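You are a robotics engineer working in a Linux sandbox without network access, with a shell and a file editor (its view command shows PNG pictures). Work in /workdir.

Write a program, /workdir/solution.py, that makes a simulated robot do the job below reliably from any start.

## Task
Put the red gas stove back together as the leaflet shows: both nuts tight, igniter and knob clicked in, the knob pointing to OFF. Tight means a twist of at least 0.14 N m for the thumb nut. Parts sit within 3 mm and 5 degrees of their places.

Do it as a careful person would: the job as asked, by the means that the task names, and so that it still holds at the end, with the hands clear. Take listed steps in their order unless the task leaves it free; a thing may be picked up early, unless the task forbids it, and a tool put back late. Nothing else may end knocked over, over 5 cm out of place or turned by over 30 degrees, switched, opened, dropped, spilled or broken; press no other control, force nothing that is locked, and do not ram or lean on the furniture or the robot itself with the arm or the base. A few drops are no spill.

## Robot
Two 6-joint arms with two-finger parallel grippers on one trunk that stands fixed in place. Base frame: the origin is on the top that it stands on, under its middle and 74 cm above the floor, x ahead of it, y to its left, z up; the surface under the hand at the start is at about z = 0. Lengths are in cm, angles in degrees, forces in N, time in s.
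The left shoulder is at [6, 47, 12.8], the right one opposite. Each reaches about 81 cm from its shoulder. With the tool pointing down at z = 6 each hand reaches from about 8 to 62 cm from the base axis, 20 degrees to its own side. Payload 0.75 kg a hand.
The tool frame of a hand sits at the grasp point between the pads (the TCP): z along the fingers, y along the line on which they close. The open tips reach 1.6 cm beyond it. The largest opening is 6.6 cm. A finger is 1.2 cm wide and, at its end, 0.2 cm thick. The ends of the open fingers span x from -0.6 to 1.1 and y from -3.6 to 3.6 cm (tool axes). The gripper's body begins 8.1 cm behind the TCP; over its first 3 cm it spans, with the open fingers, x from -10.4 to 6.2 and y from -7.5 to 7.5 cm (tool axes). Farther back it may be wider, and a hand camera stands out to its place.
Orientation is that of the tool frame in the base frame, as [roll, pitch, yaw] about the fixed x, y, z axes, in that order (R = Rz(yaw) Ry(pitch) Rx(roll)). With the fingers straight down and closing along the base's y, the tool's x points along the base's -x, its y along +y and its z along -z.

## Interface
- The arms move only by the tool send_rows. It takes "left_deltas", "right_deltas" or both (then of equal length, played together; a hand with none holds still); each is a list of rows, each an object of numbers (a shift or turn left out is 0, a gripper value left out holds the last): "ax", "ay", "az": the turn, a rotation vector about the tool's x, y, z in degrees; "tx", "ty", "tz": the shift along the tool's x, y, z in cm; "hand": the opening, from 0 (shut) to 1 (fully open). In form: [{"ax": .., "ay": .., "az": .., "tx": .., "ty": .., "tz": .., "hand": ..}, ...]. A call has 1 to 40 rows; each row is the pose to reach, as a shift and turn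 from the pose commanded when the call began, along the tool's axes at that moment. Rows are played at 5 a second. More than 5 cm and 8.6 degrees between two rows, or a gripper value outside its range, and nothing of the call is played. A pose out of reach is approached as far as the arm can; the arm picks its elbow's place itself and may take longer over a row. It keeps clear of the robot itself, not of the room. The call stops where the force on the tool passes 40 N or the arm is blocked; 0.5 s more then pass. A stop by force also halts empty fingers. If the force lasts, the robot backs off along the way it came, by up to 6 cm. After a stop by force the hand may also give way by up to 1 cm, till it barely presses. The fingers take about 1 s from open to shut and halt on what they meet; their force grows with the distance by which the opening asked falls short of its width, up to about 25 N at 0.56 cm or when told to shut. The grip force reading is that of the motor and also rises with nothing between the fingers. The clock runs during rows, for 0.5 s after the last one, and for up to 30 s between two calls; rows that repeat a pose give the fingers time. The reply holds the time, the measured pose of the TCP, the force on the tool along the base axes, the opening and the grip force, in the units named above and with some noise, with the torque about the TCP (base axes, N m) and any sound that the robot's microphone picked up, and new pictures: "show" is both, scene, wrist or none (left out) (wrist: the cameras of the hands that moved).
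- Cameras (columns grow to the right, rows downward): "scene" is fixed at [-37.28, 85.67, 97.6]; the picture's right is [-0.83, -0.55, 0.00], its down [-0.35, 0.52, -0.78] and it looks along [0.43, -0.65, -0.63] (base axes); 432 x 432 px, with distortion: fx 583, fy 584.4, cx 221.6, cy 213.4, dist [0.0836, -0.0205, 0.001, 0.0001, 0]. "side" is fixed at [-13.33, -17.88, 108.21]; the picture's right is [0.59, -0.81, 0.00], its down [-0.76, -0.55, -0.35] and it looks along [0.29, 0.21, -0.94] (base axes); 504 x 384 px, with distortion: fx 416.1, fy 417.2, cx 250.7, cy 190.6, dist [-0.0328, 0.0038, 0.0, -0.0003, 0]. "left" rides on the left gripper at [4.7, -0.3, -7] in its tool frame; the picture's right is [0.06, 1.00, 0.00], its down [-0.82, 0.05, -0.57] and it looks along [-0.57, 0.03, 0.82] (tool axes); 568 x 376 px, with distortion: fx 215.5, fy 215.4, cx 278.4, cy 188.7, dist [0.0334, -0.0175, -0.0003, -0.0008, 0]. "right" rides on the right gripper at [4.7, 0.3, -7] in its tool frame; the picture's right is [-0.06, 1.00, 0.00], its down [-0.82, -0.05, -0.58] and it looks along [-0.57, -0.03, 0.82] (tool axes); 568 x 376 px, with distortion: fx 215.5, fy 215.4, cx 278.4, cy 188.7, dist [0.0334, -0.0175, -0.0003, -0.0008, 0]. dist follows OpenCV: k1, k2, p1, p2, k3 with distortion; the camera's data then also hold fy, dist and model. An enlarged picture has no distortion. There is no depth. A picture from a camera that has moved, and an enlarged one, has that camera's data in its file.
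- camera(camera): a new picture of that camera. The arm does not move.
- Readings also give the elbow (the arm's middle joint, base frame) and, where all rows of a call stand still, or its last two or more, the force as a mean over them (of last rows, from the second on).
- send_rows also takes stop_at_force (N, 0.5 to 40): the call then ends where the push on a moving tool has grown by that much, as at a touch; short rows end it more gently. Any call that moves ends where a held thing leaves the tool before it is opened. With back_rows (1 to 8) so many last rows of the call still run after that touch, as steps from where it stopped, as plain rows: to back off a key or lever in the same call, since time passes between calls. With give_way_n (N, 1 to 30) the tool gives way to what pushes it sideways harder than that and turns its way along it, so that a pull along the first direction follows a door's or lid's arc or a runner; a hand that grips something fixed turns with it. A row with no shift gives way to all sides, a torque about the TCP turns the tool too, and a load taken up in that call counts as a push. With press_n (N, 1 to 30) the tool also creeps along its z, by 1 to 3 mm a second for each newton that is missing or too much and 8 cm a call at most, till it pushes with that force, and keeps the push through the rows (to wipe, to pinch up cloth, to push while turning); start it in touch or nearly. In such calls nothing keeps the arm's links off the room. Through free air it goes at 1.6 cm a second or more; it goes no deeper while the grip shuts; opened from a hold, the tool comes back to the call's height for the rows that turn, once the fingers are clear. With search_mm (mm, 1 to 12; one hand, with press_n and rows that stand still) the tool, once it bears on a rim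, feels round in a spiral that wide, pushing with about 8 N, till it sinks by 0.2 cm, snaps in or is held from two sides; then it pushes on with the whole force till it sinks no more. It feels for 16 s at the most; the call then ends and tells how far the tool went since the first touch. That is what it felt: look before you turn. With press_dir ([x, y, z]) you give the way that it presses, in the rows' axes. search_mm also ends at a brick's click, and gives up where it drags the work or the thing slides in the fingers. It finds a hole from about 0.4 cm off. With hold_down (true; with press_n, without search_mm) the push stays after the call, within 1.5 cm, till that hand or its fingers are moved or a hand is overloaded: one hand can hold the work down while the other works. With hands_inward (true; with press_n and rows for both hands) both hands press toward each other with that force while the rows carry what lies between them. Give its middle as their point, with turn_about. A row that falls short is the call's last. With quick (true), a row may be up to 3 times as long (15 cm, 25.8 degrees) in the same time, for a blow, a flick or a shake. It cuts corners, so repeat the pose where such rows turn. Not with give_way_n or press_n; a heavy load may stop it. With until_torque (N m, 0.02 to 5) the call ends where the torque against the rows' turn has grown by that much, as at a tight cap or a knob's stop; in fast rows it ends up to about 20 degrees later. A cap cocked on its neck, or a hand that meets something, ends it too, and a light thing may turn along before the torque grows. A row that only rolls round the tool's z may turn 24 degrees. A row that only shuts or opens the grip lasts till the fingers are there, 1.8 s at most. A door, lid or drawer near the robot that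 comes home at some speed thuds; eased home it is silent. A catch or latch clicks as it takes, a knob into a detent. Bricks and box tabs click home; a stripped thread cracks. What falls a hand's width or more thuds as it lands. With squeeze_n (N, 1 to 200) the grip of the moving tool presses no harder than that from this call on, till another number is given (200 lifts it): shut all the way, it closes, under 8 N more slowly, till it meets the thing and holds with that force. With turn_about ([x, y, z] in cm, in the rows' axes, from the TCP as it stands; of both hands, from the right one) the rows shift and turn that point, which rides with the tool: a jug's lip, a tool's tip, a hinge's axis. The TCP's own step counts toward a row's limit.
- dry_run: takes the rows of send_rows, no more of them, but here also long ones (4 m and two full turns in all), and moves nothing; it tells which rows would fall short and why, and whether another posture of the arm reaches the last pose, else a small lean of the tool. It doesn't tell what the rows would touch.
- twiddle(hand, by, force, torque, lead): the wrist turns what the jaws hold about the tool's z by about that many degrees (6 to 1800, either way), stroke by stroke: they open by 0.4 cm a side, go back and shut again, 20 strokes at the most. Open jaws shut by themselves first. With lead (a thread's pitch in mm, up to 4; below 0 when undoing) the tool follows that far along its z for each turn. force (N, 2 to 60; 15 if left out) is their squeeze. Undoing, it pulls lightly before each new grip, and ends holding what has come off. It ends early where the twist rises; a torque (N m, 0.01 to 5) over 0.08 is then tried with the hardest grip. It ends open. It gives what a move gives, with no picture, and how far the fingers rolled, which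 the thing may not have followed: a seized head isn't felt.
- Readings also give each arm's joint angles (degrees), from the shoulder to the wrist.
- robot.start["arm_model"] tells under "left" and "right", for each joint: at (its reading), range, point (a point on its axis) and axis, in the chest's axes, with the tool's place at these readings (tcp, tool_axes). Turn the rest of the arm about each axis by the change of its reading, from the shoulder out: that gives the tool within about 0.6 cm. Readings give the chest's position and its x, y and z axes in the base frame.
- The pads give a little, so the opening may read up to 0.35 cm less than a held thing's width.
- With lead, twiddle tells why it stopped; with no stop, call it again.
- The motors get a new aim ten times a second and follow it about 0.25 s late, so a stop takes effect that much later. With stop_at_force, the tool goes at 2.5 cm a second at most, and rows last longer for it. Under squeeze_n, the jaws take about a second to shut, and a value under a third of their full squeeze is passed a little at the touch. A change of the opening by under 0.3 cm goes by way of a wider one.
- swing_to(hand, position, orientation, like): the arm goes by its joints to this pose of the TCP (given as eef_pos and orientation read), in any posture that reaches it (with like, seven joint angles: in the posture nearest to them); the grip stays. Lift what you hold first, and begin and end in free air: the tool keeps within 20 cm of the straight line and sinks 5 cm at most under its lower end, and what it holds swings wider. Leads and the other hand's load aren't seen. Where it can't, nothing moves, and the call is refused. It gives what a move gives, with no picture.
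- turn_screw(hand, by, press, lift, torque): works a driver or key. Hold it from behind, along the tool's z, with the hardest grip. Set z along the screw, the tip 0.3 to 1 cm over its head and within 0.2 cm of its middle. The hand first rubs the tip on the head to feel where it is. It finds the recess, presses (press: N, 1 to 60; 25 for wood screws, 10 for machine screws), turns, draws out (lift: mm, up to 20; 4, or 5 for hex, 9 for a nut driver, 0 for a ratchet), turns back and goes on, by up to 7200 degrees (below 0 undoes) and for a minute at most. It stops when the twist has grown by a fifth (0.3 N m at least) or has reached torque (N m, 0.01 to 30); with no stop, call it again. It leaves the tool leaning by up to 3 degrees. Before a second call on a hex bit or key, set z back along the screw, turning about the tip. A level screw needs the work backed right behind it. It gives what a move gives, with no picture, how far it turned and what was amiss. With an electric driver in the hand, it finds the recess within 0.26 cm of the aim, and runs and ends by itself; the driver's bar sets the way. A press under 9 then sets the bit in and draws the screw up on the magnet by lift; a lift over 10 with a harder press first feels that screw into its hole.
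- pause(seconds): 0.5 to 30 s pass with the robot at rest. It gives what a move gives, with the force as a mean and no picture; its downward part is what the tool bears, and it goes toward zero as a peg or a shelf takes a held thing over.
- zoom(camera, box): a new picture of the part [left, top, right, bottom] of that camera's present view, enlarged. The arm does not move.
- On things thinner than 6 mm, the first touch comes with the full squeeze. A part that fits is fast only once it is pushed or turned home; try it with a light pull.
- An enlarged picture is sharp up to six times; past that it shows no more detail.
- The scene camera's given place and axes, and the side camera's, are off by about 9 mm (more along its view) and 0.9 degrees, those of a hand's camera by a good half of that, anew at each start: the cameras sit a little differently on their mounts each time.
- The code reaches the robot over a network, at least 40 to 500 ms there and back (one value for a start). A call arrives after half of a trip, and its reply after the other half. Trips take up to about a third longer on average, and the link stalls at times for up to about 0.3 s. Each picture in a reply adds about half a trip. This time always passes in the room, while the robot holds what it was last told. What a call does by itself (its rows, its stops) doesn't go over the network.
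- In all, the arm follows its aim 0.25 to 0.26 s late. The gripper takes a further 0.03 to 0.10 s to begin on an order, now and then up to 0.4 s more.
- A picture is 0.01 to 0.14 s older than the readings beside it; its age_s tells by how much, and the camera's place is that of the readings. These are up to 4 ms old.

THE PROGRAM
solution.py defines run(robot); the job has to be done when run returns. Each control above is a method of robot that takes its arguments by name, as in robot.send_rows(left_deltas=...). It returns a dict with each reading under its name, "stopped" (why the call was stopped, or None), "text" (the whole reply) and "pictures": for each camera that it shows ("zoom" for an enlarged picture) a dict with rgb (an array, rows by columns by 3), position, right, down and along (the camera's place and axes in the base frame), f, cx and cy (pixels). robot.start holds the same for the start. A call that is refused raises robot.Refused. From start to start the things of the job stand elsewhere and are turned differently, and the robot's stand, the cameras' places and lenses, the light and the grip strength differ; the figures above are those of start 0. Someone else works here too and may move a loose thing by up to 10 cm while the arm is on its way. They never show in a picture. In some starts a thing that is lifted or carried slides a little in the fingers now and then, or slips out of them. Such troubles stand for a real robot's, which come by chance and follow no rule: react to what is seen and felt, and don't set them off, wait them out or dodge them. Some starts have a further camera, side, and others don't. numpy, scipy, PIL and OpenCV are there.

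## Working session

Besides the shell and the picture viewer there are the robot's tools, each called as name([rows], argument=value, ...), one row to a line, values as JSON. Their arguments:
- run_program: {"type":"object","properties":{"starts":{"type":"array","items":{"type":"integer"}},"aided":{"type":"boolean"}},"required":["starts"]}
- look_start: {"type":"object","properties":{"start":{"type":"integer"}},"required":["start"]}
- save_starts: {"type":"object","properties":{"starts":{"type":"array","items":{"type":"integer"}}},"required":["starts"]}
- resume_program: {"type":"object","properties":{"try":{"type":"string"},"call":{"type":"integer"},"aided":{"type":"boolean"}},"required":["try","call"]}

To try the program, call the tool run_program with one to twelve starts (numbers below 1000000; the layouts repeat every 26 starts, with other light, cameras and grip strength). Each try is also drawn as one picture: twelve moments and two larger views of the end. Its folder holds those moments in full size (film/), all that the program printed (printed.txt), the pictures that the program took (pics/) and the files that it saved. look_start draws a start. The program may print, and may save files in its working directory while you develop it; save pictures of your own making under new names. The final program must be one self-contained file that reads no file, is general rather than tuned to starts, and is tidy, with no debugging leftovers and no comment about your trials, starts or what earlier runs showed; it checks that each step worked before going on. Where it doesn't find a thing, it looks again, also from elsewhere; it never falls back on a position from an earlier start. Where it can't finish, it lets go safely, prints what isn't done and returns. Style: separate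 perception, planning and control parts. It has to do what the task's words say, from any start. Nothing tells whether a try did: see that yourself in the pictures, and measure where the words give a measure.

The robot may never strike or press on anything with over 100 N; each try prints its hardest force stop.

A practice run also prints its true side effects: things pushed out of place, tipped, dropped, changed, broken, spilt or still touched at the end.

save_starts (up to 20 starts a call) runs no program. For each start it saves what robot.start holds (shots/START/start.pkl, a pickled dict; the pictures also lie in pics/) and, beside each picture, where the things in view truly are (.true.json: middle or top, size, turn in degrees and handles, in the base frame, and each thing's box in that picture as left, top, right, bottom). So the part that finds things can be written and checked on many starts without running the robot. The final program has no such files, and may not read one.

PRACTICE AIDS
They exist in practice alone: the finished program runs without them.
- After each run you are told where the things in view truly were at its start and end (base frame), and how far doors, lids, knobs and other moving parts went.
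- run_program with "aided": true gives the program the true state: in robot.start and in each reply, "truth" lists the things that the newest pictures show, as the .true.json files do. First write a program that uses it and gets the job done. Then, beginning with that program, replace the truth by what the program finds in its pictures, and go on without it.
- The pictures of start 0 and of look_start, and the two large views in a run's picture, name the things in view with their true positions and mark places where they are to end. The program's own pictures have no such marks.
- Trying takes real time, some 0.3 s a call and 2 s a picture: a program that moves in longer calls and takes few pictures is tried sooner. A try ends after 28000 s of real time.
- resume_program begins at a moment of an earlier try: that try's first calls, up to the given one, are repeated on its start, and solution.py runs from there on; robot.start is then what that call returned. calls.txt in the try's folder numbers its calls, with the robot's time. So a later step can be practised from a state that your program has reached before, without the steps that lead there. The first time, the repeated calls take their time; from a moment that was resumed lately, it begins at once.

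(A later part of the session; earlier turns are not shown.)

```bash
cd /workdir && wc -l src/*.py exp/*.py && cat src/00_head.py src/20_models.py
```

```text
   118 src/00_head.py
   203 src/10_solids.py
   277 src/20_models.py
   170 src/30_edges.py
   130 src/35_find.py
    68 src/40_calibration.py
   102 src/45_sight.py
    46 src/50_chain.py
   211 src/60_plans.py
   239 src/70_arm.py
   342 src/80_skills.py
    48 src/90_job.py
    12 exp/aid.py
    63 exp/base.py
    17 exp/e1.py
    36 exp/e2.py
    32 exp/e3.py
    25 exp/e4.py
    45 exp/e5.py
    20 exp/e6.py
    23 exp/e7.py
    20 exp/e8.py
    22 exp/harness.py
    36 exp/j1.py
    22 exp/j2.py
     1 exp/layouts.py
    81 exp/proto.py
   111 exp/watch.py
  2520 total
"""Reassembles the red gas stove with two arms, in the order of its leaflet.

Lengths are in cm, angles in degrees, poses are 4 x 4 matrices in the base frame.
"""
import itertools
from dataclasses import dataclass, field, replace

import cv2
import numpy as np
from scipy.optimize import least_squares
from scipy.spatial import ConvexHull
from scipy.spatial.transform import Rotation


class Trouble(Exception):
    """A step did not go as it should."""


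class DeadEnd(Exception):
    """The job cannot go on."""


# ======================================================================================
# Geometry
# ======================================================================================

UP = np.array([0.0, 0.0, 1.0])


def unit(v):
    v = np.asarray(v, float)
    return v / np.maximum(np.linalg.norm(v, axis=-1, keepdims=True), 1e-12)


def wrap(angle, period=360.0):
    return (angle + period / 2) % period - period / 2


def rotation(vector):
    return cv2.Rodrigues(np.radians(np.asarray(vector, float)))[0]


def rotation_vector(matrix):
    return np.degrees(Rotation.from_matrix(matrix[:3, :3]).as_rotvec())


def pose(position=(0, 0, 0), axes=np.eye(3)):
    result = np.eye(4)
    result[:3, :3], result[:3, 3] = axes, position
    return result


def shift(x=0.0, y=0.0, z=0.0):
    return pose((x, y, z))


def turn(x=0.0, y=0.0, z=0.0):
    return pose(axes=rotation((x, y, z)))


def inverse(frame):
    return pose(-frame[:3, :3].T @ frame[:3, 3], frame[:3, :3].T)


def apply(frame, points):
    return np.asarray(points, float) @ frame[:3, :3].T + frame[:3, 3]


def from_vector(vector):
    return pose(vector[:3], rotation(vector[3:]))


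def to_vector(frame):
    return np.r_[frame[:3, 3], rotation_vector(frame)]


def heading(vector):
    return np.degrees(np.arctan2(vector[1], vector[0]))


def yaw_of(frame):
    return heading(frame[:3, 0])


def tilt_of(frame):
    return np.degrees(np.arccos(np.clip(frame[2, 2], -1, 1)))


def distance(a, b):
    return float(np.linalg.norm(np.asarray(a, float) - b))


def blend(a, b, share):
    """The pose that share of the way from a to b."""
    return pose(a[:3, 3] + share * (b[:3, 3] - a[:3, 3]),
                a[:3, :3] @ rotation(share * rotation_vector(inverse(a) @ b)))


def swing_between(a, b):
    """The smallest rotation that takes direction a to direction b."""
    axis = np.cross(a, b)
    return rotation(unit(axis) * np.degrees(np.arctan2(np.linalg.norm(axis), np.dot(a, b))))


def levelled(frame):
    """The frame stood upright."""
    return pose(frame[:3, 3], swing_between(frame[:3, 2], UP) @ frame[:3, :3])


def slid(start, end):
    """The frame start, brought as near to end as shifts and turns about the vertical take it."""
    return pose(end[:3, 3], rotation(UP * rotation_vector(end[:3, :3] @ start[:3, :3].T)) @ start[:3, :3])


def angle_between(a, b):
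    return float(np.linalg.norm(rotation_vector(inverse(a) @ b)))




# ======================================================================================
# Models of the hand, the stove and its parts; each part's origin is under its middle
# ======================================================================================

FULL_OPENING = 6.6
TIPS = np.array([0.3, 0.0, 1.6])  # between the fingers' ends, in the tool's frame
PAD = np.array([0.3, 0.0, 1.1])   # where things are held


def finger_section(opening, side, z, x, y):
    return [(TIPS[0] + a, side * (opening / 2 + b), z) for a in x for b in y]


def finger_solids(opening):
    """Both fingers in the tool's frame."""
    solids = []
    for side in (-1, 1):
        end = finger_section(opening, side, TIPS[2], (-0.5, 0.5), (0.0, 0.17))
        middle = finger_section(opening, side, -2.5, (-1.93, 1.29), (0.39, 1.94))
        root = (finger_section(opening, side, -4.3, (-2.6, 1.65), (0.55, 2.7))
                + finger_section(opening, side, -5.4, (-3.0, 2.6), (0.6, 2.8))
                + finger_section(opening, side, -8.0, (-3.0, 2.6), (0.6, 2.8)))
        solids += [Block(end + middle, 'finger'), Block(middle + root, 'finger', traced=False)]
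    return solids


def grid(x, y, z, step):
    """Points that fill a box."""
    return np.array(list(itertools.product(*(np.linspace(a, b, int((b - a) / step) + 2) for a, b in (x, y, z)))))


def finger_points(opening):
    """Points on the fingers, in the tool's frame."""
    points = []
    for z in np.r_[np.linspace(TIPS[2], -2.5, 11), np.linspace(-3.4, -8, 6)]:
        back, front, inner, outer = (np.interp(-z, (-TIPS[2], 2.5, 4.3, 5.4), row) for row in (
            (-0.5, -1.93, -2.6, -3.0), (0.5, 1.29, 1.65, 2.6), (0.0, 0.39, 0.55, 0.6), (0.17, 1.94, 2.7, 2.8)))
        for side in (-1, 1):
            points += finger_section(opening, side, z, np.linspace(back, front, 5), (inner, outer))
    return np.array(points)


HAND_POINTS = np.concatenate([grid((-10.4, 6.2), (-3.5, 3.5), (-12, -8.1), 2.5), grid((3.2, 6.2), (-2, 2), (-7, -6), 2),
                              grid((-3.5, 3.5), (-7.5, 7.5), (-12, -8.1), 2.5), grid((-3, 3), (-3, 3), (-22, -14), 3)])


def robot_solids(shoulders):
    """The pole in the middle and the arms' stands."""
    solids = [Lathe([(0, 0), (5.3, 0), (5.3, 5), (4, 12), (3, 60), (0, 60)], 'finger')]
    for x, y, _ in shoulders:
        solids += [Lathe([(0, 0), (10.8, 0), (10.8, 1.2), (6.5, 1.2), (6.5, 16), (0, 16)], 'finger', (x, y)),
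                   box((x - 21, x), (y - 5.5, y + 5.5), (0, 6), 'finger')]
    return solids


def hole(radius, z, at=(0, 0)):
    return Lathe([(radius, z + 0.01), (0, z + 0.01)], 'unknown', at=at)


# The stove's origin is under the burner, x points to the gas canister and -y to the word OFF.
FOOT, FLOOR, BRACKET, SOCKET_TOP, LEDGE, RIM, SHAFT_TOP = 1.51, 1.79, 2.59, 3.91, 5.95, 6.55, 7.7
STUDS = (0.0, -5.8), (0.0, 5.8)
SOCKET, SHAFT = (4.0, 0.0), (14.87, -7.25)
STUD_TOP = 3.53


def case_solids():
    well, walls = 9.45, (FOOT, RIM)
    arch = [(14.8 + 4.7 * np.cos(a), 4.27 + 4.23 * np.sin(a)) for a in np.linspace(0, np.pi, 17)]
    solids = [box((-well, well), (-well, well), (FOOT, FLOOR), 'floor'),
              box((-1.58, 1.58), (-7.6, 7.6), (BRACKET - 0.2, BRACKET), 'steel'),
              box((10.12, 19.54), (-11.3, -4.51), (FOOT, RIM - 0.03), 'black', bevel=0.2),
              slab([(10.1, FOOT), (19.5, FOOT), *arch], (-4.34, 11.27), 'red', traced=False),
              Lathe([(0.75, FLOOR), (0.75, SOCKET_TOP), (0.345, SOCKET_TOP), (0.345, 2.5), (0, 2.5)], 'black', SOCKET),
              Lathe([(0.39, BRACKET), (0.39, 3.15), (0.27, 3.45), (0, 3.45)], 'brass'),
              Lathe([(0.29, RIM), (0.29, SHAFT_TOP - 0.15), (0.2, SHAFT_TOP), (0, SHAFT_TOP)], 'brass', SHAFT)]
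    for side, stud in zip((-1, 1), STUDS):
        solids += [box((-10.12, 10.12), (side * well, side * 11.3), walls, 'red', bevel=0.1),
                   box((side * well, side * 10.12), (-well, well), walls, 'red', bevel=0.1),
                   Lathe([(0.285, BRACKET), (0.285, STUD_TOP - 0.15), (0.2, STUD_TOP), (0, STUD_TOP)], 'steel', stud),
                   *(box((end * 7.04, end * well), (side * 7.04, side * well), (LEDGE - 0.1, LEDGE), 'steel')
                     for end in (-1, 1))]
    return solids


def body_solids():
    return [box((-1.39, 1.39), (-7.2, 7.2), (0, 0.26), 'cast'), *(hole(0.39, 0.26, stud) for stud in STUDS),
            Lathe([(1.33, 0.26), (1.33, 3.72), (2.8, 3.72), (2.8, 4.8), (2.27, 4.8), (2.27, 4.04),
                   (0.9, 4.04), (0.9, 0.4), (0, 0.4)], 'cast')]


SLOTS = [turn(z=45 + 90 * n) @ shift(10.02) @ turn(z=180) for n in range(4)]
PLATE_TOP, SLOT_TOP = 0.25, 1.47


def plate_solids():
    solids = [box((-9.25, 9.25), (-9.25, 9.25), (0, PLATE_TOP), 'steel', bore=5.3),
              Lathe([(5.19, 0), (5.5, 0), (5.5, PLATE_TOP), (5.5, 2.0), (5.19, 2.0), (5.19, 0)], 'steel')]
    for slot in SLOTS:
        solids += [box((-1.43, 1.43), (-0.5, 0.5), (PLATE_TOP, SLOT_TOP), 'steel', slot),
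                   box((-1.24, 1.24), (-0.29, 0.29), (SLOT_TOP, SLOT_TOP + 0.01), 'unknown', slot)]
    return solids


def ring_solids():
    return [Lathe([(1.62, 0), (2.2, 0), (2.2, 0.6), (2.75, 0.6), (2.9, 1.7), (1.62, 1.7), (1.62, 0)], 'brass')]


def cap_solids():
    return [Lathe([(0, 0), (1.55, 0), (1.55, 0.95), (2.8, 0.95), (2.8, 1.26), (0, 1.6)], 'black')]


def knob_solids():
    """The pointer lies along +x."""
    return [rod(1.8, (0, 1.18), 'black'), box((-1.71, 1.71), (-0.55, 0.55), (0.9, 2.8), 'black', bevel=0.2),
            box((0.2, 1.47), (-0.16, 0.16), (2.8, 2.81), 'white')]


def nut_solids():
    return [Lathe([(0.33, 0), (0.8, 0), (0.8, 0.53), (1.05, 0.53), (1.05, 1.53), (0.33, 1.6), (0.33, 0)], 'brass'),
            hole(0.33, 1.6)]


def knurled_solids():
    """The nut with its thirty teeth, as an enlarged picture shows it."""
    teeth = [(*radius * rotation((angle + end) * UP)[:2, 0], z) for end in (0, 180) for z in (0.53, 1.53)
             for radius, angle in ((1.015, -6), (1.107, 0), (1.015, 6))]
    return [*(Block(apply(turn(z=angle), teeth), 'unknown') for angle in range(0, 180, 12)),
            rod(0.8, (0, 0.53), 'brass'), Lathe([(0.9, 1.53), (0.4, 1.6), (0, 1.6)], 'brass', traced=False),
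            hole(0.33, 1.6)]


def igniter_solids():
    return [Lathe([(0, 0), (0.3, 0), (0.3, 1.05), (0, 1.05)], 'unknown', traced=False),
            Lathe([(0, 1.05), (0.6, 1.05), (0.6, 3.78), (0.4, 4.2), (0, 4.2)], 'white'), rod(0.11, (4.2, 5.5), 'cast')]


def prong_solids():
    """The origin is under the tab and the long arm lies along +x."""
    sides = (-0.15, 0.15)
    return [slab([(-1.1, 0), (1.1, 0), (1.1, 1.9), (-1.1, 1.9)], sides, 'black'),
            slab([(-1.1, 1.83), (1.1, 1.83), (2.0, 3.24), (2.0, 4.3), (-2.0, 4.3), (-2.0, 3.01)], sides, 'black'),
            slab([(1.99, 3.24), (6.0, 3.74), (6.0, 4.3), (1.99, 4.3)], sides, 'black')]


IGNITER_IN_BOARD = shift(z=0.8)
PRONGS_IN_RACK = [shift(y=y, z=1.2) for y in (-6, -2, 2, 6)]


def board_solids():
    """The origin is under the igniter's holder."""
    return [box((-14.5, 2.5), (-2.2, 2.2), (0, 0.5), 'wood'), rod(1.1, (0.5, 1.86), 'wood')]


def rack_solids():
    return [box((-2.5, 4.5), (-8, 8), (0, 1.12), 'wood'),
            *(box((-1.63, 1.63), (-0.68, 0.68), (-0.08, 1.15), 'wood', seat) for seat in PRONGS_IN_RACK)]


def filled(solids, content, places):
    """A holder's solids together with those of what it holds."""
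    return solids + [solid.moved(place) for place in places for solid in content]


def leaflet_solids():
    """The origin is at the middle of its foot; it leans toward +x."""
    return [slab([(0, 0), (0.4, 0), (13.6, 26.3), (13.2, 26.5)], (-21, 21), 'white')]


@dataclass(eq=False)
class Kind:
    """A kind of thing and the way to hold it."""

    name: str
    solids: list
    period: float = 360.0  # the turn after which it looks the same; 0 for a round thing
    grips: tuple = ()      # (point between the pads, heading of the hand) for upright grasps
    width: float = 0.0     # between the pads when held
    gape: float = 0.0      # opening of the fingers round it
    stands: bool = True    # whether it can be set down upright on the table
    on_axis: bool = False  # whether it must be held on the wrist's axis
    lying: tuple = ()      # other ways in which it can rest on the table

    def __post_init__(self):
        self.skin = np.concatenate([solid.skin(1.0) for solid in self.solids])
        self.middle = (self.skin.min(0) + self.skin.max(0)) / 2
        self.size = 2 * np.linalg.norm(self.skin - self.middle, axis=1).max()
        self.pad = PAD * (not self.on_axis, 1, 1)
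        self.turns = [turn(z=angle) for angle in np.arange(0, 360, self.period or 15)]


def across(point, headings=(0, 180)):
    return [(np.array(point, float), angle) for angle in headings]


CASE = Kind('stove', case_solids())
LEAFLET = Kind('leaflet', leaflet_solids())
BOARD = Kind('parts board', board_solids())
RACK = Kind('prong rack', rack_solids())
IGNITER = Kind('igniter', igniter_solids(), 0, across((0, 0, 2.6), (0,)), 1.1, 3.2, stands=False)
BODY = Kind('burner body', body_solids(), 180, across((0, 0, 4.1), range(0, 180, 15)), 5.56, FULL_OPENING)
NUT = Kind('thumb nut', nut_solids(), 0, across((0, 0, 1.15), (0,)), 2.08, 3.4, on_axis=True,
           lying=(shift(x=-0.8, z=1.07) @ turn(y=90),))
KNURLED = knurled_solids()
PLATE = Kind('drip plate', plate_solids(), 90,
             [grip for angle in range(-30, 31, 15)
              for grip in across(rotation(angle * UP) @ (5.35, 0, 1.15), (angle + 90, angle - 90))], 0.26, 2.2)
RING = Kind('flame ring', ring_solids(), 0, across((0, 0, 1.15), (0,)), 5.7, FULL_OPENING)
CAP = Kind('burner cap', cap_solids(), 0, across((0, 0, 1.05), (0,)), 5.48, FULL_OPENING)
PRONG = Kind('pan prong', prong_solids(), 360, across((0.3, 0, 2.8)), 0.2, 2.0, stands=False)
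KNOB = Kind('stove knob', knob_solids(), 360, across((0, 0, 2.0)), 1.05, 3.0)


class Thing:
    """A thing and its pose, given in the frame of what holds it: another thing, a hand or, if None, the table."""

    def __init__(self, kind, local, holder=None):
        self.kind, self.local, self.holder = kind, local, holder

    @property
    def frame(self):
        return self.local if self.holder is None else self.holder.frame @ self.local

    @property
    def middle(self):
        return apply(self.frame, self.kind.middle)

    @property
    def root(self):
        """The thing at the bottom of the stack."""
        return self.holder.root if isinstance(self.holder, Thing) else self

    def put(self, frame, holder=None):
        self.local = from_vector(to_vector(frame if holder is None else inverse(holder.frame) @ frame))
        self.holder = holder

    def rides_on(self, other):
        return self.holder is other or (isinstance(self.holder, Thing) and self.holder.rides_on(other))


@dataclass
class Seat:
    """A place for a thing, in the frame of its holder."""

    holder: Thing
    local: np.ndarray
    depth: float = 0.0          # how far the thing sinks after it first meets the holder
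    peck: tuple = (0.09, 0.09)  # how far beside the seat to aim when it does not sink
    clicks: bool = False
    thread: float = 0.0         # how far the thing is then screwed down
    lean: float = 45.0          # the most that the hand may lean there

    @property
    def frame(self):
        return self.local if self.holder is None else self.holder.frame @ self.local


class Scene:
    """What is known to be on the table."""

    def __init__(self, shoulders):
        self.robot = (robot_solids(shoulders), np.eye(4))
        self.things = []

    def all(self, kind):
        return [thing for thing in self.things if thing.kind is kind]

    def one(self, kind):
        return next(iter(self.all(kind)), None)

    def bodies(self, *left_out):
        return [(thing.kind.solids, thing.frame) for thing in self.things if thing not in left_out]

    def obstacles(self, *left_out):
        return [*self.bodies(*left_out), self.robot]
```

```bash
cd /workdir && cat src/60_plans.py src/70_arm.py
```

```text
# ======================================================================================
# Planning: grasps and ways
# ======================================================================================

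# Poses for looking at a place: (distance short of it, height, lean, roll).
CALIBRATION_POSES = [(6, 20, 0, 0), (6, 19, 0, 75), (6, 19, 0, -75), (13, 15, 25, 0),
                     (10, 24, 8, 0), (8, 21, 10, 45), (8, 21, 10, -45)]
# Rings of pictures round an arm's stand: (bearings, radius, height, lean).
PANS = [((-85, -45, -5, 35), 15, 33, 4), ((50, 20, -10, -40, -70, -100), 32, 24, 0)]
SEARCH_POSES = [(6, 20, 0, 0), (0, 22, 0, 90), (0, 22, 0, -90), (14, 26, 5, 0)]
PITCH, MOST_STROKES = 0.1, 48
TIGHT = 0.16                  # N m
STROKE = 70                   # how far the hand turns a nut before it takes a new grip
STROKE_HEADINGS = (125, -55)  # of the hand in the stove's frame, so that a stroke passes the burner
PECKS = [(0, 0), (0, 0), (1, 0), (-1, 0), (0, 1), (0, -1), (2, 0), (-2, 0)]


def hand_pose(position, azimuth=0.0, lean=0.0):
    """The tool pointing down, its camera looking along azimuth; a lean points the fingers that way too."""
    return pose(position) @ turn(z=azimuth) @ turn(y=180 - lean)


def outpost(arm, bearing, radius, height, lean=0.0, roll=0.0):
    """A pose of the hand at this bearing and distance from the arm's stand."""
    place = arm.chain.shoulder * (1, 1, 0) + radius * rotation(bearing * UP)[:, 0] + height * UP
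    return hand_pose(place, bearing + roll, lean)


def raised(frame, height):
    return shift(z=height) @ frame


def drawn_in(arm, tool, least_bend=18):
    """The pose itself, or the nearest one toward the shoulder that the arm reaches."""
    inward = pose(0.25 * unit((arm.chain.shoulder - tool[:3, 3]) * (1, 1, 0)))
    for _ in range(200):
        if arm.chain.solve(tool)[2] > least_bend:
            break
        tool = inward @ tool
    return tool


def clearance(tool, opening, obstacles):
    """The room round the hand in cm; its body counts with 1 cm less than its fingers, and 2 cm is plenty."""
    return min(least_gap(apply(tool, finger_points(opening)), obstacles, 2.0),
               least_gap(apply(tool, HAND_POINTS), obstacles, 3.0) - 1.0)


def backed_off(arm, tool, obstacles):
    """The pose itself, or the nearest one toward the shoulder that is in reach and has plenty of room."""
    tool = drawn_in(arm, tool)
    inward = pose(unit((arm.chain.shoulder - tool[:3, 3]) * (1, 1, 0)) + 0.3 * UP)
    for _ in range(25):
        if clearance(tool, FULL_OPENING, obstacles) >= 2:
            break
        tool = inward @ tool
    return tool


def headroom(points, obstacles, room):
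    """How far the points must rise to have that much room."""
    return next((height for height in np.arange(0, 9, 0.5) if least_gap(points + height * UP, obstacles, room) >= room), 9)


def plan_way(arm, goal, obstacles, load=None):
    """Joint readings that lead over the obstacles to the goal; load holds the points of a held thing."""
    outline = np.concatenate([finger_points(arm.opening), HAND_POINTS, *([] if load is None else [load])])
    chain = arm.chain

    def room(joints):
        """The gap to the known things, and the height over the table."""
        points = apply(chain.forward(joints + arm.offsets), outline)
        return least_gap(points, obstacles, 3.0), points[:, 2].min()

    def climb(tool, height, radius):
        rise = max(height - tool[2, 3], 0)
        steps = [arm.solve(drawn_in(arm, raised(tool, part))) for part in np.linspace(0, rise, int(rise / 3) + 2)[1:]]
        top = drawn_in(arm, raised(tool, rise))
        inward = (chain.shoulder - top[:3, 3]) * (1, 1, 0)
        if np.linalg.norm(inward) > radius:
            steps.append(arm.solve(pose(inward - radius * unit(inward)) @ top))
        return [np.clip(step, chain.LOWEST + 2, chain.HIGHEST - 2) for step in steps]

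    end = arm.solve(goal)
    ends = room(arm.joints), room(end)
    ways = [[end]] + [climb(arm.frame, height, radius) + climb(goal, height, radius)[::-1] + [end]
                      for height in (10, 15, 20, 25, 31) for radius in (np.inf, 33, 25)]
    best, best_slack = None, -np.inf
    for way in ways:
        steps = np.concatenate([np.linspace(a, b, int(np.abs(b - a).max() / 3) + 2)[1:]
                                for a, b in zip([arm.joints, *way], way)])
        places = np.array([apply(chain.forward(step + arm.offsets), TIPS) for step in steps])
        asides = [np.linalg.norm((places - apply(tool, TIPS))[:, :2], axis=1) for tool in (arm.frame, goal)]
        needed = np.minimum(*(np.multiply(gaps, 0.8) - 0.15 + 0.3 * aside[:, None] for gaps, aside in zip(ends, asides)))
        slack = ([room(step) for step in steps] - np.minimum(needed, (2.5, 7.0))).min()
        if slack > best_slack:
            best, best_slack = way, slack
        if slack >= 0:
            break
    if best_slack < -1.5:
        raise Trouble(f'no free way for the {arm.side} arm')
    return best


@dataclass
class Move:
    """One arm takes a thing, seen as source, with the tool at grasp in its frame, and brings it to the seat."""

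    arm: object
    grasp: np.ndarray
    source: np.ndarray
    seat: Seat
    cost: float


def grasps(kind, most_lean):
    """(cost, tool in the thing's frame) for the ways to hold it."""
    return [((lean / 15) ** 2 + 0.3 * (lean < 0), hand_pose(point, azimuth, lean) @ pose(-kind.pad))
            for point, azimuth in kind.grips for lean in (0, 8, 16, 24, 32, 40, -8, -16, -24, -32, -40)
            if abs(lean) <= most_lean]


def strain(arm, tool):
    """A cost for how near to its limits the arm is at this pose and just above it."""
    joints = arm.chain.solve(tool)
    room = min(arm.chain.room(joints), arm.chain.room(arm.chain.solve(raised(tool, 2.5))))
    return np.inf if room < 2 else max(14 - room, 0) ** 2 / 40 + (joints[5] / 200) ** 2 + (joints[3] / 100) ** 2


def best_turn(arm, kind, frame, grasp, obstacles):
    """(cost, pose) of the best among the equal poses of a thing, for the hand to be at it."""
    best = np.inf, frame
    options = [(strain(arm, frame @ spin @ grasp), frame @ spin) for spin in kind.turns]
    for cost, option in sorted(options, key=lambda entry: entry[0]):
        if cost >= best[0]:
            break
        room = clearance(option @ grasp, kind.gape, obstacles)
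        if room > 0.05:
            best = min(best, (cost + 0.2 / room, option), key=lambda entry: entry[0])
    return best


def best_seating(arm, kind, seat, grasp, obstacles):
    """(cost, pose) of the best way for a held thing to sit in its seat."""
    if not seat.thread:
        return best_turn(arm, kind, seat.frame, grasp, obstacles)
    options = [seat.frame @ turn(z=angle - yaw_of(grasp)) for angle in STROKE_HEADINGS]
    return min(((max(strain(arm, option @ grasp @ turn(z=roll)) for roll in (0, STROKE)), option) for option in options),
               key=lambda entry: entry[0])


def plan_move(arms, kind, source, seat, obstacles):
    """The best way for one of the arms to bring a thing from source to the seat, or None."""
    best = None
    for extra, grasp in sorted(grasps(kind, seat.lean), key=lambda entry: entry[0]):
        for arm in arms:
            if best and extra >= best.cost:
                return best
            taking, taken = best_turn(arm, kind, source, grasp, obstacles)
            if np.isfinite(taking):
                cost = extra + taking + best_seating(arm, kind, seat, grasp, obstacles)[0]
                if cost < (best.cost if best else np.inf):
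                    best = Move(arm, grasp, taken, seat, cost)
    return best


def table_stops(scene, thing, arms):
    """Free places on the table to set a thing down in between, the handiest for all arms first."""
    obstacles, stops = scene.obstacles(thing), []
    for x, y in itertools.product(np.arange(2, 54, 2.5), np.arange(-45, 46, 2.5)):
        reaches = [np.hypot(*(arm.chain.shoulder[:2] - (x, y))) for arm in arms]
        if max(reaches) < 68 and min(reaches) > 22:
            column = [(x, y, z) for z in (0.5, 2, 4, 8)]
            room = min(solid.gap(apply(inverse(frame), column)).min() for solids, frame in obstacles for solid in solids)
            room -= thing.kind.size / 2
            if room > 2:
                stops.append((max(max(reaches) - 54, 0) + 8 / room, x, y))
    return [Seat(None, shift(x, y)) for _, x, y in sorted(stops)]


def plan_step(scene, arms, thing, seat, spare_seats=()):
    """The next move toward the seat: straight there, or to a stop from which either arm takes it on."""
    obstacles, detour = scene.obstacles(thing), 6.0
    best = plan_move(arms, thing.kind, thing.frame, seat, obstacles)
    if best is None or best.cost > detour:
        least = best.cost if best else np.inf
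        stops = list(spare_seats)
        if thing.kind.stands:
            stops += table_stops(scene, thing, arms)[:12:2] + table_stops(scene, thing, [nearest(arms, thing.frame)])[:3]
        for stop in stops:
            second = plan_move(arms, thing.kind, stop.frame, seat, obstacles)
            first = second and second.cost + detour < least and plan_move(arms, thing.kind, thing.frame, stop, obstacles)
            if first and first.cost + second.cost + detour < least:
                best, least = first, first.cost + second.cost + detour
    return best


def nearest(arms, frame):
    return min(arms, key=lambda arm: distance(arm.chain.shoulder, frame[:3, 3]))


def best_pairing(scene, arms, things, seats):
    """(thing, seat) pairs such that as few things as possible need a stop on their way."""
    def cost(thing, seat):
        move = plan_move(arms, thing.kind, thing.frame, seat, scene.obstacles(thing))
        return min(move.cost, 12) if move else 12

    pairings = [list(zip(order, seats)) for order in itertools.permutations(things)]
    return min(pairings, key=lambda pairs: sum(cost(*pair) for pair in pairs))


# ======================================================================================
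# Control: one arm
# ======================================================================================

class Arm:
    """Moves one hand to true poses, allowing for its calibration and for the friction in its joints."""

    STIFFNESS = np.radians([43.0, 265.0, 227.0, 10.0, 37.0, 10.4])  # N m per degree
    ROW_SHIFT, ROW_TURN = 4.6, 8.0

    def __init__(self, robot, side):
        self.robot, self.side, self.sign = robot, side, 1 if side == 'left' else -1
        self.nominal, self.chain = (Chain(robot.start['arm_model'][side], np.array(robot.start['chest position']))
                                    for _ in range(2))
        self.offsets = np.zeros(6)
        self.learnt = np.zeros((2, 6))
        self.sounds = []
        self.table = None
        self.note(robot.start)
        self.mount = inverse(self.read) @ View(robot.start['pictures'][side]).frame
        self.command = self.joints.copy()

    def note(self, reply):
        axes = Rotation.from_euler('xyz', reply[self.side + '_orientation'], degrees=True).as_matrix()
        self.read = pose(reply[self.side + '_eef_pos'], axes)
        self.joints = self.nominal.solve(self.read)
        self.opening = reply[self.side + '_width']
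        self.sounds += [line for line in reply['text'].splitlines() if line.startswith('heard')]
        self.reply = reply

    @property
    def frame(self):
        """The true pose of the tool."""
        return self.chain.forward(self.joints + self.offsets)

    def holds(self, kind):
        return abs(self.opening - kind.width) < min(0.27, 0.7 * kind.width)

    def rebase(self, change):
        """Shifts the arm's idea of where it stands, and turns it about the vertical."""
        self.chain.shoulder = apply(change, self.chain.shoulder)
        self.offsets[0] += yaw_of(change)

    def solve(self, tool):
        """The joint readings at which the tool truly has this pose."""
        return self.chain.solve(tool) - self.offsets

    def slopes(self, point):
        return self.chain.slopes(self.joints + self.offsets, point)

    def error(self, goal, point):
        """Where a point of the tool is, less where it would be at the goal."""
        return apply(self.frame, point) - apply(goal, point)

    # ---- friction ----

    def lags(self, joints):
        """How far each joint comes to rest from its command, after moving up (row 0) or down (row 1)."""
        lean = np.sin(np.radians(joints[1]))
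        return self.learnt + [[-0.15, 0.05 + 0.35 * lean, -0.1, -0.08, -0.25, -0.12],
                              [0.15, max(1.25 + 1.9 * lean, 0.2), 0.8, 0.08, 0.25, 0.12]]

    def aim(self, joints, motion):
        """The command that brings the joints here in the course of this motion."""
        up, down = self.lags(joints)
        share = np.clip(motion / 0.04, -1, 1)
        return joints - (up + down) / 2 - share * (up - down) / 2

    def learn(self, goal, motion):
        moved = np.flatnonzero(np.abs(motion) >= 0.04)
        self.learnt[(motion[moved] < 0).astype(int), moved] += 0.25 * np.clip((self.joints - goal)[moved], -0.6, 0.6)
        self.learnt = np.clip(self.learnt, -1.5, 1.5)

    # ---- calls ----

    def rows_to(self, start, end):
        """Joint commands from start to end, as many as the limits of a row ask for."""
        for count in itertools.count(1):
            steps = np.linspace(start, end, count + 1)
            frames = [self.nominal.forward(step) for step in steps]
            moves = np.array([to_vector(inverse(a) @ b) for a, b in zip(frames, frames[1:])])
            if (np.linalg.norm(moves.reshape(-1, 2, 3), axis=2) <= (self.ROW_SHIFT, self.ROW_TURN)).all():
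                return list(steps[1:])

    def play(self, moves, openings=None, **options):
        """Sends poses, given in the frame of the commanded one, as rows."""
        rows = [dict(zip(('tx', 'ty', 'tz', 'ax', 'ay', 'az'), map(float, to_vector(move)))) for move in moves]
        if openings is not None:
            for row, opening in zip(rows, np.broadcast_to(openings, len(rows))):
                row['hand'] = float(np.clip(opening / FULL_OPENING, 0, 1))
        self.note(self.robot.send_rows(**{self.side + '_deltas': rows}, **options))

    def send(self, commands, opening=None, **options):
        """Plays joint commands."""
        steps = [step for a, b in zip([self.command, *commands], commands) for step in self.rows_to(a, b)]
        for first in range(0, len(steps), 40):
            back, part = inverse(self.nominal.forward(self.command)), steps[first:first + 40]
            self.play([back @ self.nominal.forward(step) for step in part], opening, **options)
            self.command = part[-1]
            self.check_run()

    def check_run(self):
        if self.reply['stopped'] or 'out of reach' in self.reply['text']:
            reason = self.reply['stopped'] or 'out of reach'
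            self.take_stock()
            raise Trouble(f'the {self.side} arm stopped: {reason}')

    def take_stock(self):
        """Makes the command a known one again after a call that did not run as sent."""
        if 'commanded pose is now the measured one' in self.reply['text']:
            self.command = self.joints.copy()
        else:
            self.swing(self.aim(self.joints, np.zeros(6)))

    def swing(self, joints):
        """Goes by the joints to an absolute command; rows count from there on."""
        tool = self.nominal.forward(joints)
        angles = Rotation.from_matrix(tool[:3, :3]).as_euler('xyz', degrees=True)
        self.note(self.robot.swing_to(hand=self.side, position=tool[:3, 3].tolist(), orientation=angles.tolist(),
                                      like=[0, 0, 0, 90, 0, 90, 0]))
        self.command = np.array(joints, float)

    # ---- motions ----

    def follow(self, path, opening=None, free=True, hold=1, **options):
        """Runs through joint readings, then eases the command so that nothing creeps on."""
        path = [self.joints, *path]
        commands = [self.aim(b, b - a) for a, b in zip(path, path[1:])]
        motion = path[-1] - path[-2]
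        if len(path) > 2:
            commands.insert(0, self.aim(path[0], path[1] - path[0]))
        self.send(commands + commands[-1:] * hold + [self.aim(path[-1], 0 * motion)], opening, **options)
        if free:
            self.learn(path[-1], motion)

    def line(self, start, end, step):
        """Joint readings along a straight line, about step cm apart."""
        move = to_vector(inverse(start) @ end)
        count = int(max(np.linalg.norm(move[:3]) / step, np.linalg.norm(move[3:]) / 7)) + 1
        return [self.solve(drawn_in(self, blend(start, end, n / count), 12)) for n in range(1, count + 1)]

    def move(self, goal, step=1.0, **options):
        self.follow(self.line(self.frame, goal, step), **options)

    def rise(self, height, step=0.6, **options):
        self.move(raised(self.frame, height), step, free=False, **options)

    def nudged(self, point, move, which):
        """Joint readings that shift a point of the tool as nearly by move as the chosen joints can."""
        result = self.joints.copy()
        result[which] += np.linalg.lstsq(self.slopes(point)[:len(move), which], move, rcond=None)[0]
        return result

    def settle(self, goal, point, within, heights, tries=5):
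        """Corrects the pose till the point is that near its goal across, and between these heights over it.

        Small errors are taken out by the wrist alone, which sticks least.
        """
        for _ in range(tries):
            error = self.error(goal, point)
            aside, askew = np.hypot(*error[:2]), angle_between(goal, self.frame)
            if askew > 1.5 or aside > 0.35 or not heights[0] < error[2] < heights[1]:
                self.follow([self.solve(goal)], hold=2)
            elif aside > within:
                self.follow([self.nudged(point, -error[:2], [3, 4])], hold=2)
            else:
                return

    def land(self, goal, point, within=0.05):
        """From just over the goal, lowers the point onto it by the shoulder alone, which drifts least."""
        for tries_left in range(5, -1, -1):
            error, slope = self.error(goal, point), self.slopes(point)[:, 1]
            miss = error[:2] - slope[:2] * error[2] / slope[2]
            if np.hypot(*miss) < within * (1.75 - 0.15 * tries_left) or not tries_left:
                break
            self.follow([self.nudged(point, -miss, [3, 4])], hold=2)
        drop = np.eye(6)[1] * (max(error[2], 0) + 0.2) / -slope[2]
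        self.follow([self.joints + drop * share for share in (0.35, 0.7, 1)], free=False)

    def give(self, point):
        """The turn of each joint, in degrees, that one newton of downward push at this point takes."""
        return -self.slopes(point)[2] / 100 / np.radians(1) / self.STIFFNESS

    def sink(self, goal, point):
        """Lowers the point in gentle steps till it is at the goal's height or is held up; tells how high it is then."""
        longest = np.clip(-8 * self.slopes(point)[2] @ self.give(point), 0.3, 0.7)
        height, stalls = self.error(goal, point)[2], 0
        while height > 0.04 and stalls < 2:
            step = min(height + 0.15, longest)
            self.move(raised(self.frame, -step), 0.25, free=False)
            before, height = height, self.error(goal, point)[2]
            stalls += before - height < 0.3 * step
        return height

    def press(self, force, point):
        """Bears down with about this force for a moment."""
        base, push = self.aim(self.joints, np.array([0, 1, 1, 0, 0, 0])), force * self.give(point)
        self.send([base + share * push for share in (0.3, 0.65, 1, 1, 1)] + [base])

    def grip(self, opening, **options):
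        self.send([self.command] * 2, opening, **options)

    def roll(self, angle, opening, **options):
        """Sets the fingers, then rolls the wrist alone; tells whether the twist has stopped it."""
        self.play([turn(z=angle * share / 3) for share in (0, 1, 2, 3, 3)], opening, **options)
        self.command = self.command + angle * np.eye(6)[5]
        if 'the torque grew' in (self.reply['stopped'] or ''):
            self.take_stock()
            return True
        self.check_run()
        return False

    # ---- camera ----

    def view(self, picture, joints=None, opening=None):
        """A picture as a view, taken here and now or else at these readings."""
        tool = self.frame if joints is None else self.chain.forward(joints + self.offsets)
        return View(picture, tool @ self.mount, [(finger_solids(opening or self.opening), tool)], self.table)

    def look(self):
        """The picture that came with the last move, else a new one."""
        if self.side not in (self.reply.get('pictures') or ()):
            self.reply = dict(self.reply, pictures=self.robot.camera(camera=self.side)['pictures'])
        return self.view(self.reply['pictures'][self.side])

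    def zoom(self, points):
        """An enlarged view of these points and their surroundings."""
        whole = self.view(self.robot.start['pictures'][self.side])
        pixels = np.clip(whole.project(points), 0, whole.size)
        low, high = pixels.min(0), pixels.max(0)
        share = np.clip(((high - low + 30) / whole.size).max() * 1.15, 1 / 4.5, 1)
        if share > 0.7:
            return self.look()
        half = share * whole.size / 2
        middle = np.clip((low + high) / 2, half, whole.size - half)
        window = [int(value) for value in np.r_[middle - half, middle + half]]
        return self.view(self.robot.zoom(camera=self.side, box=window)['pictures']['zoom'])
```

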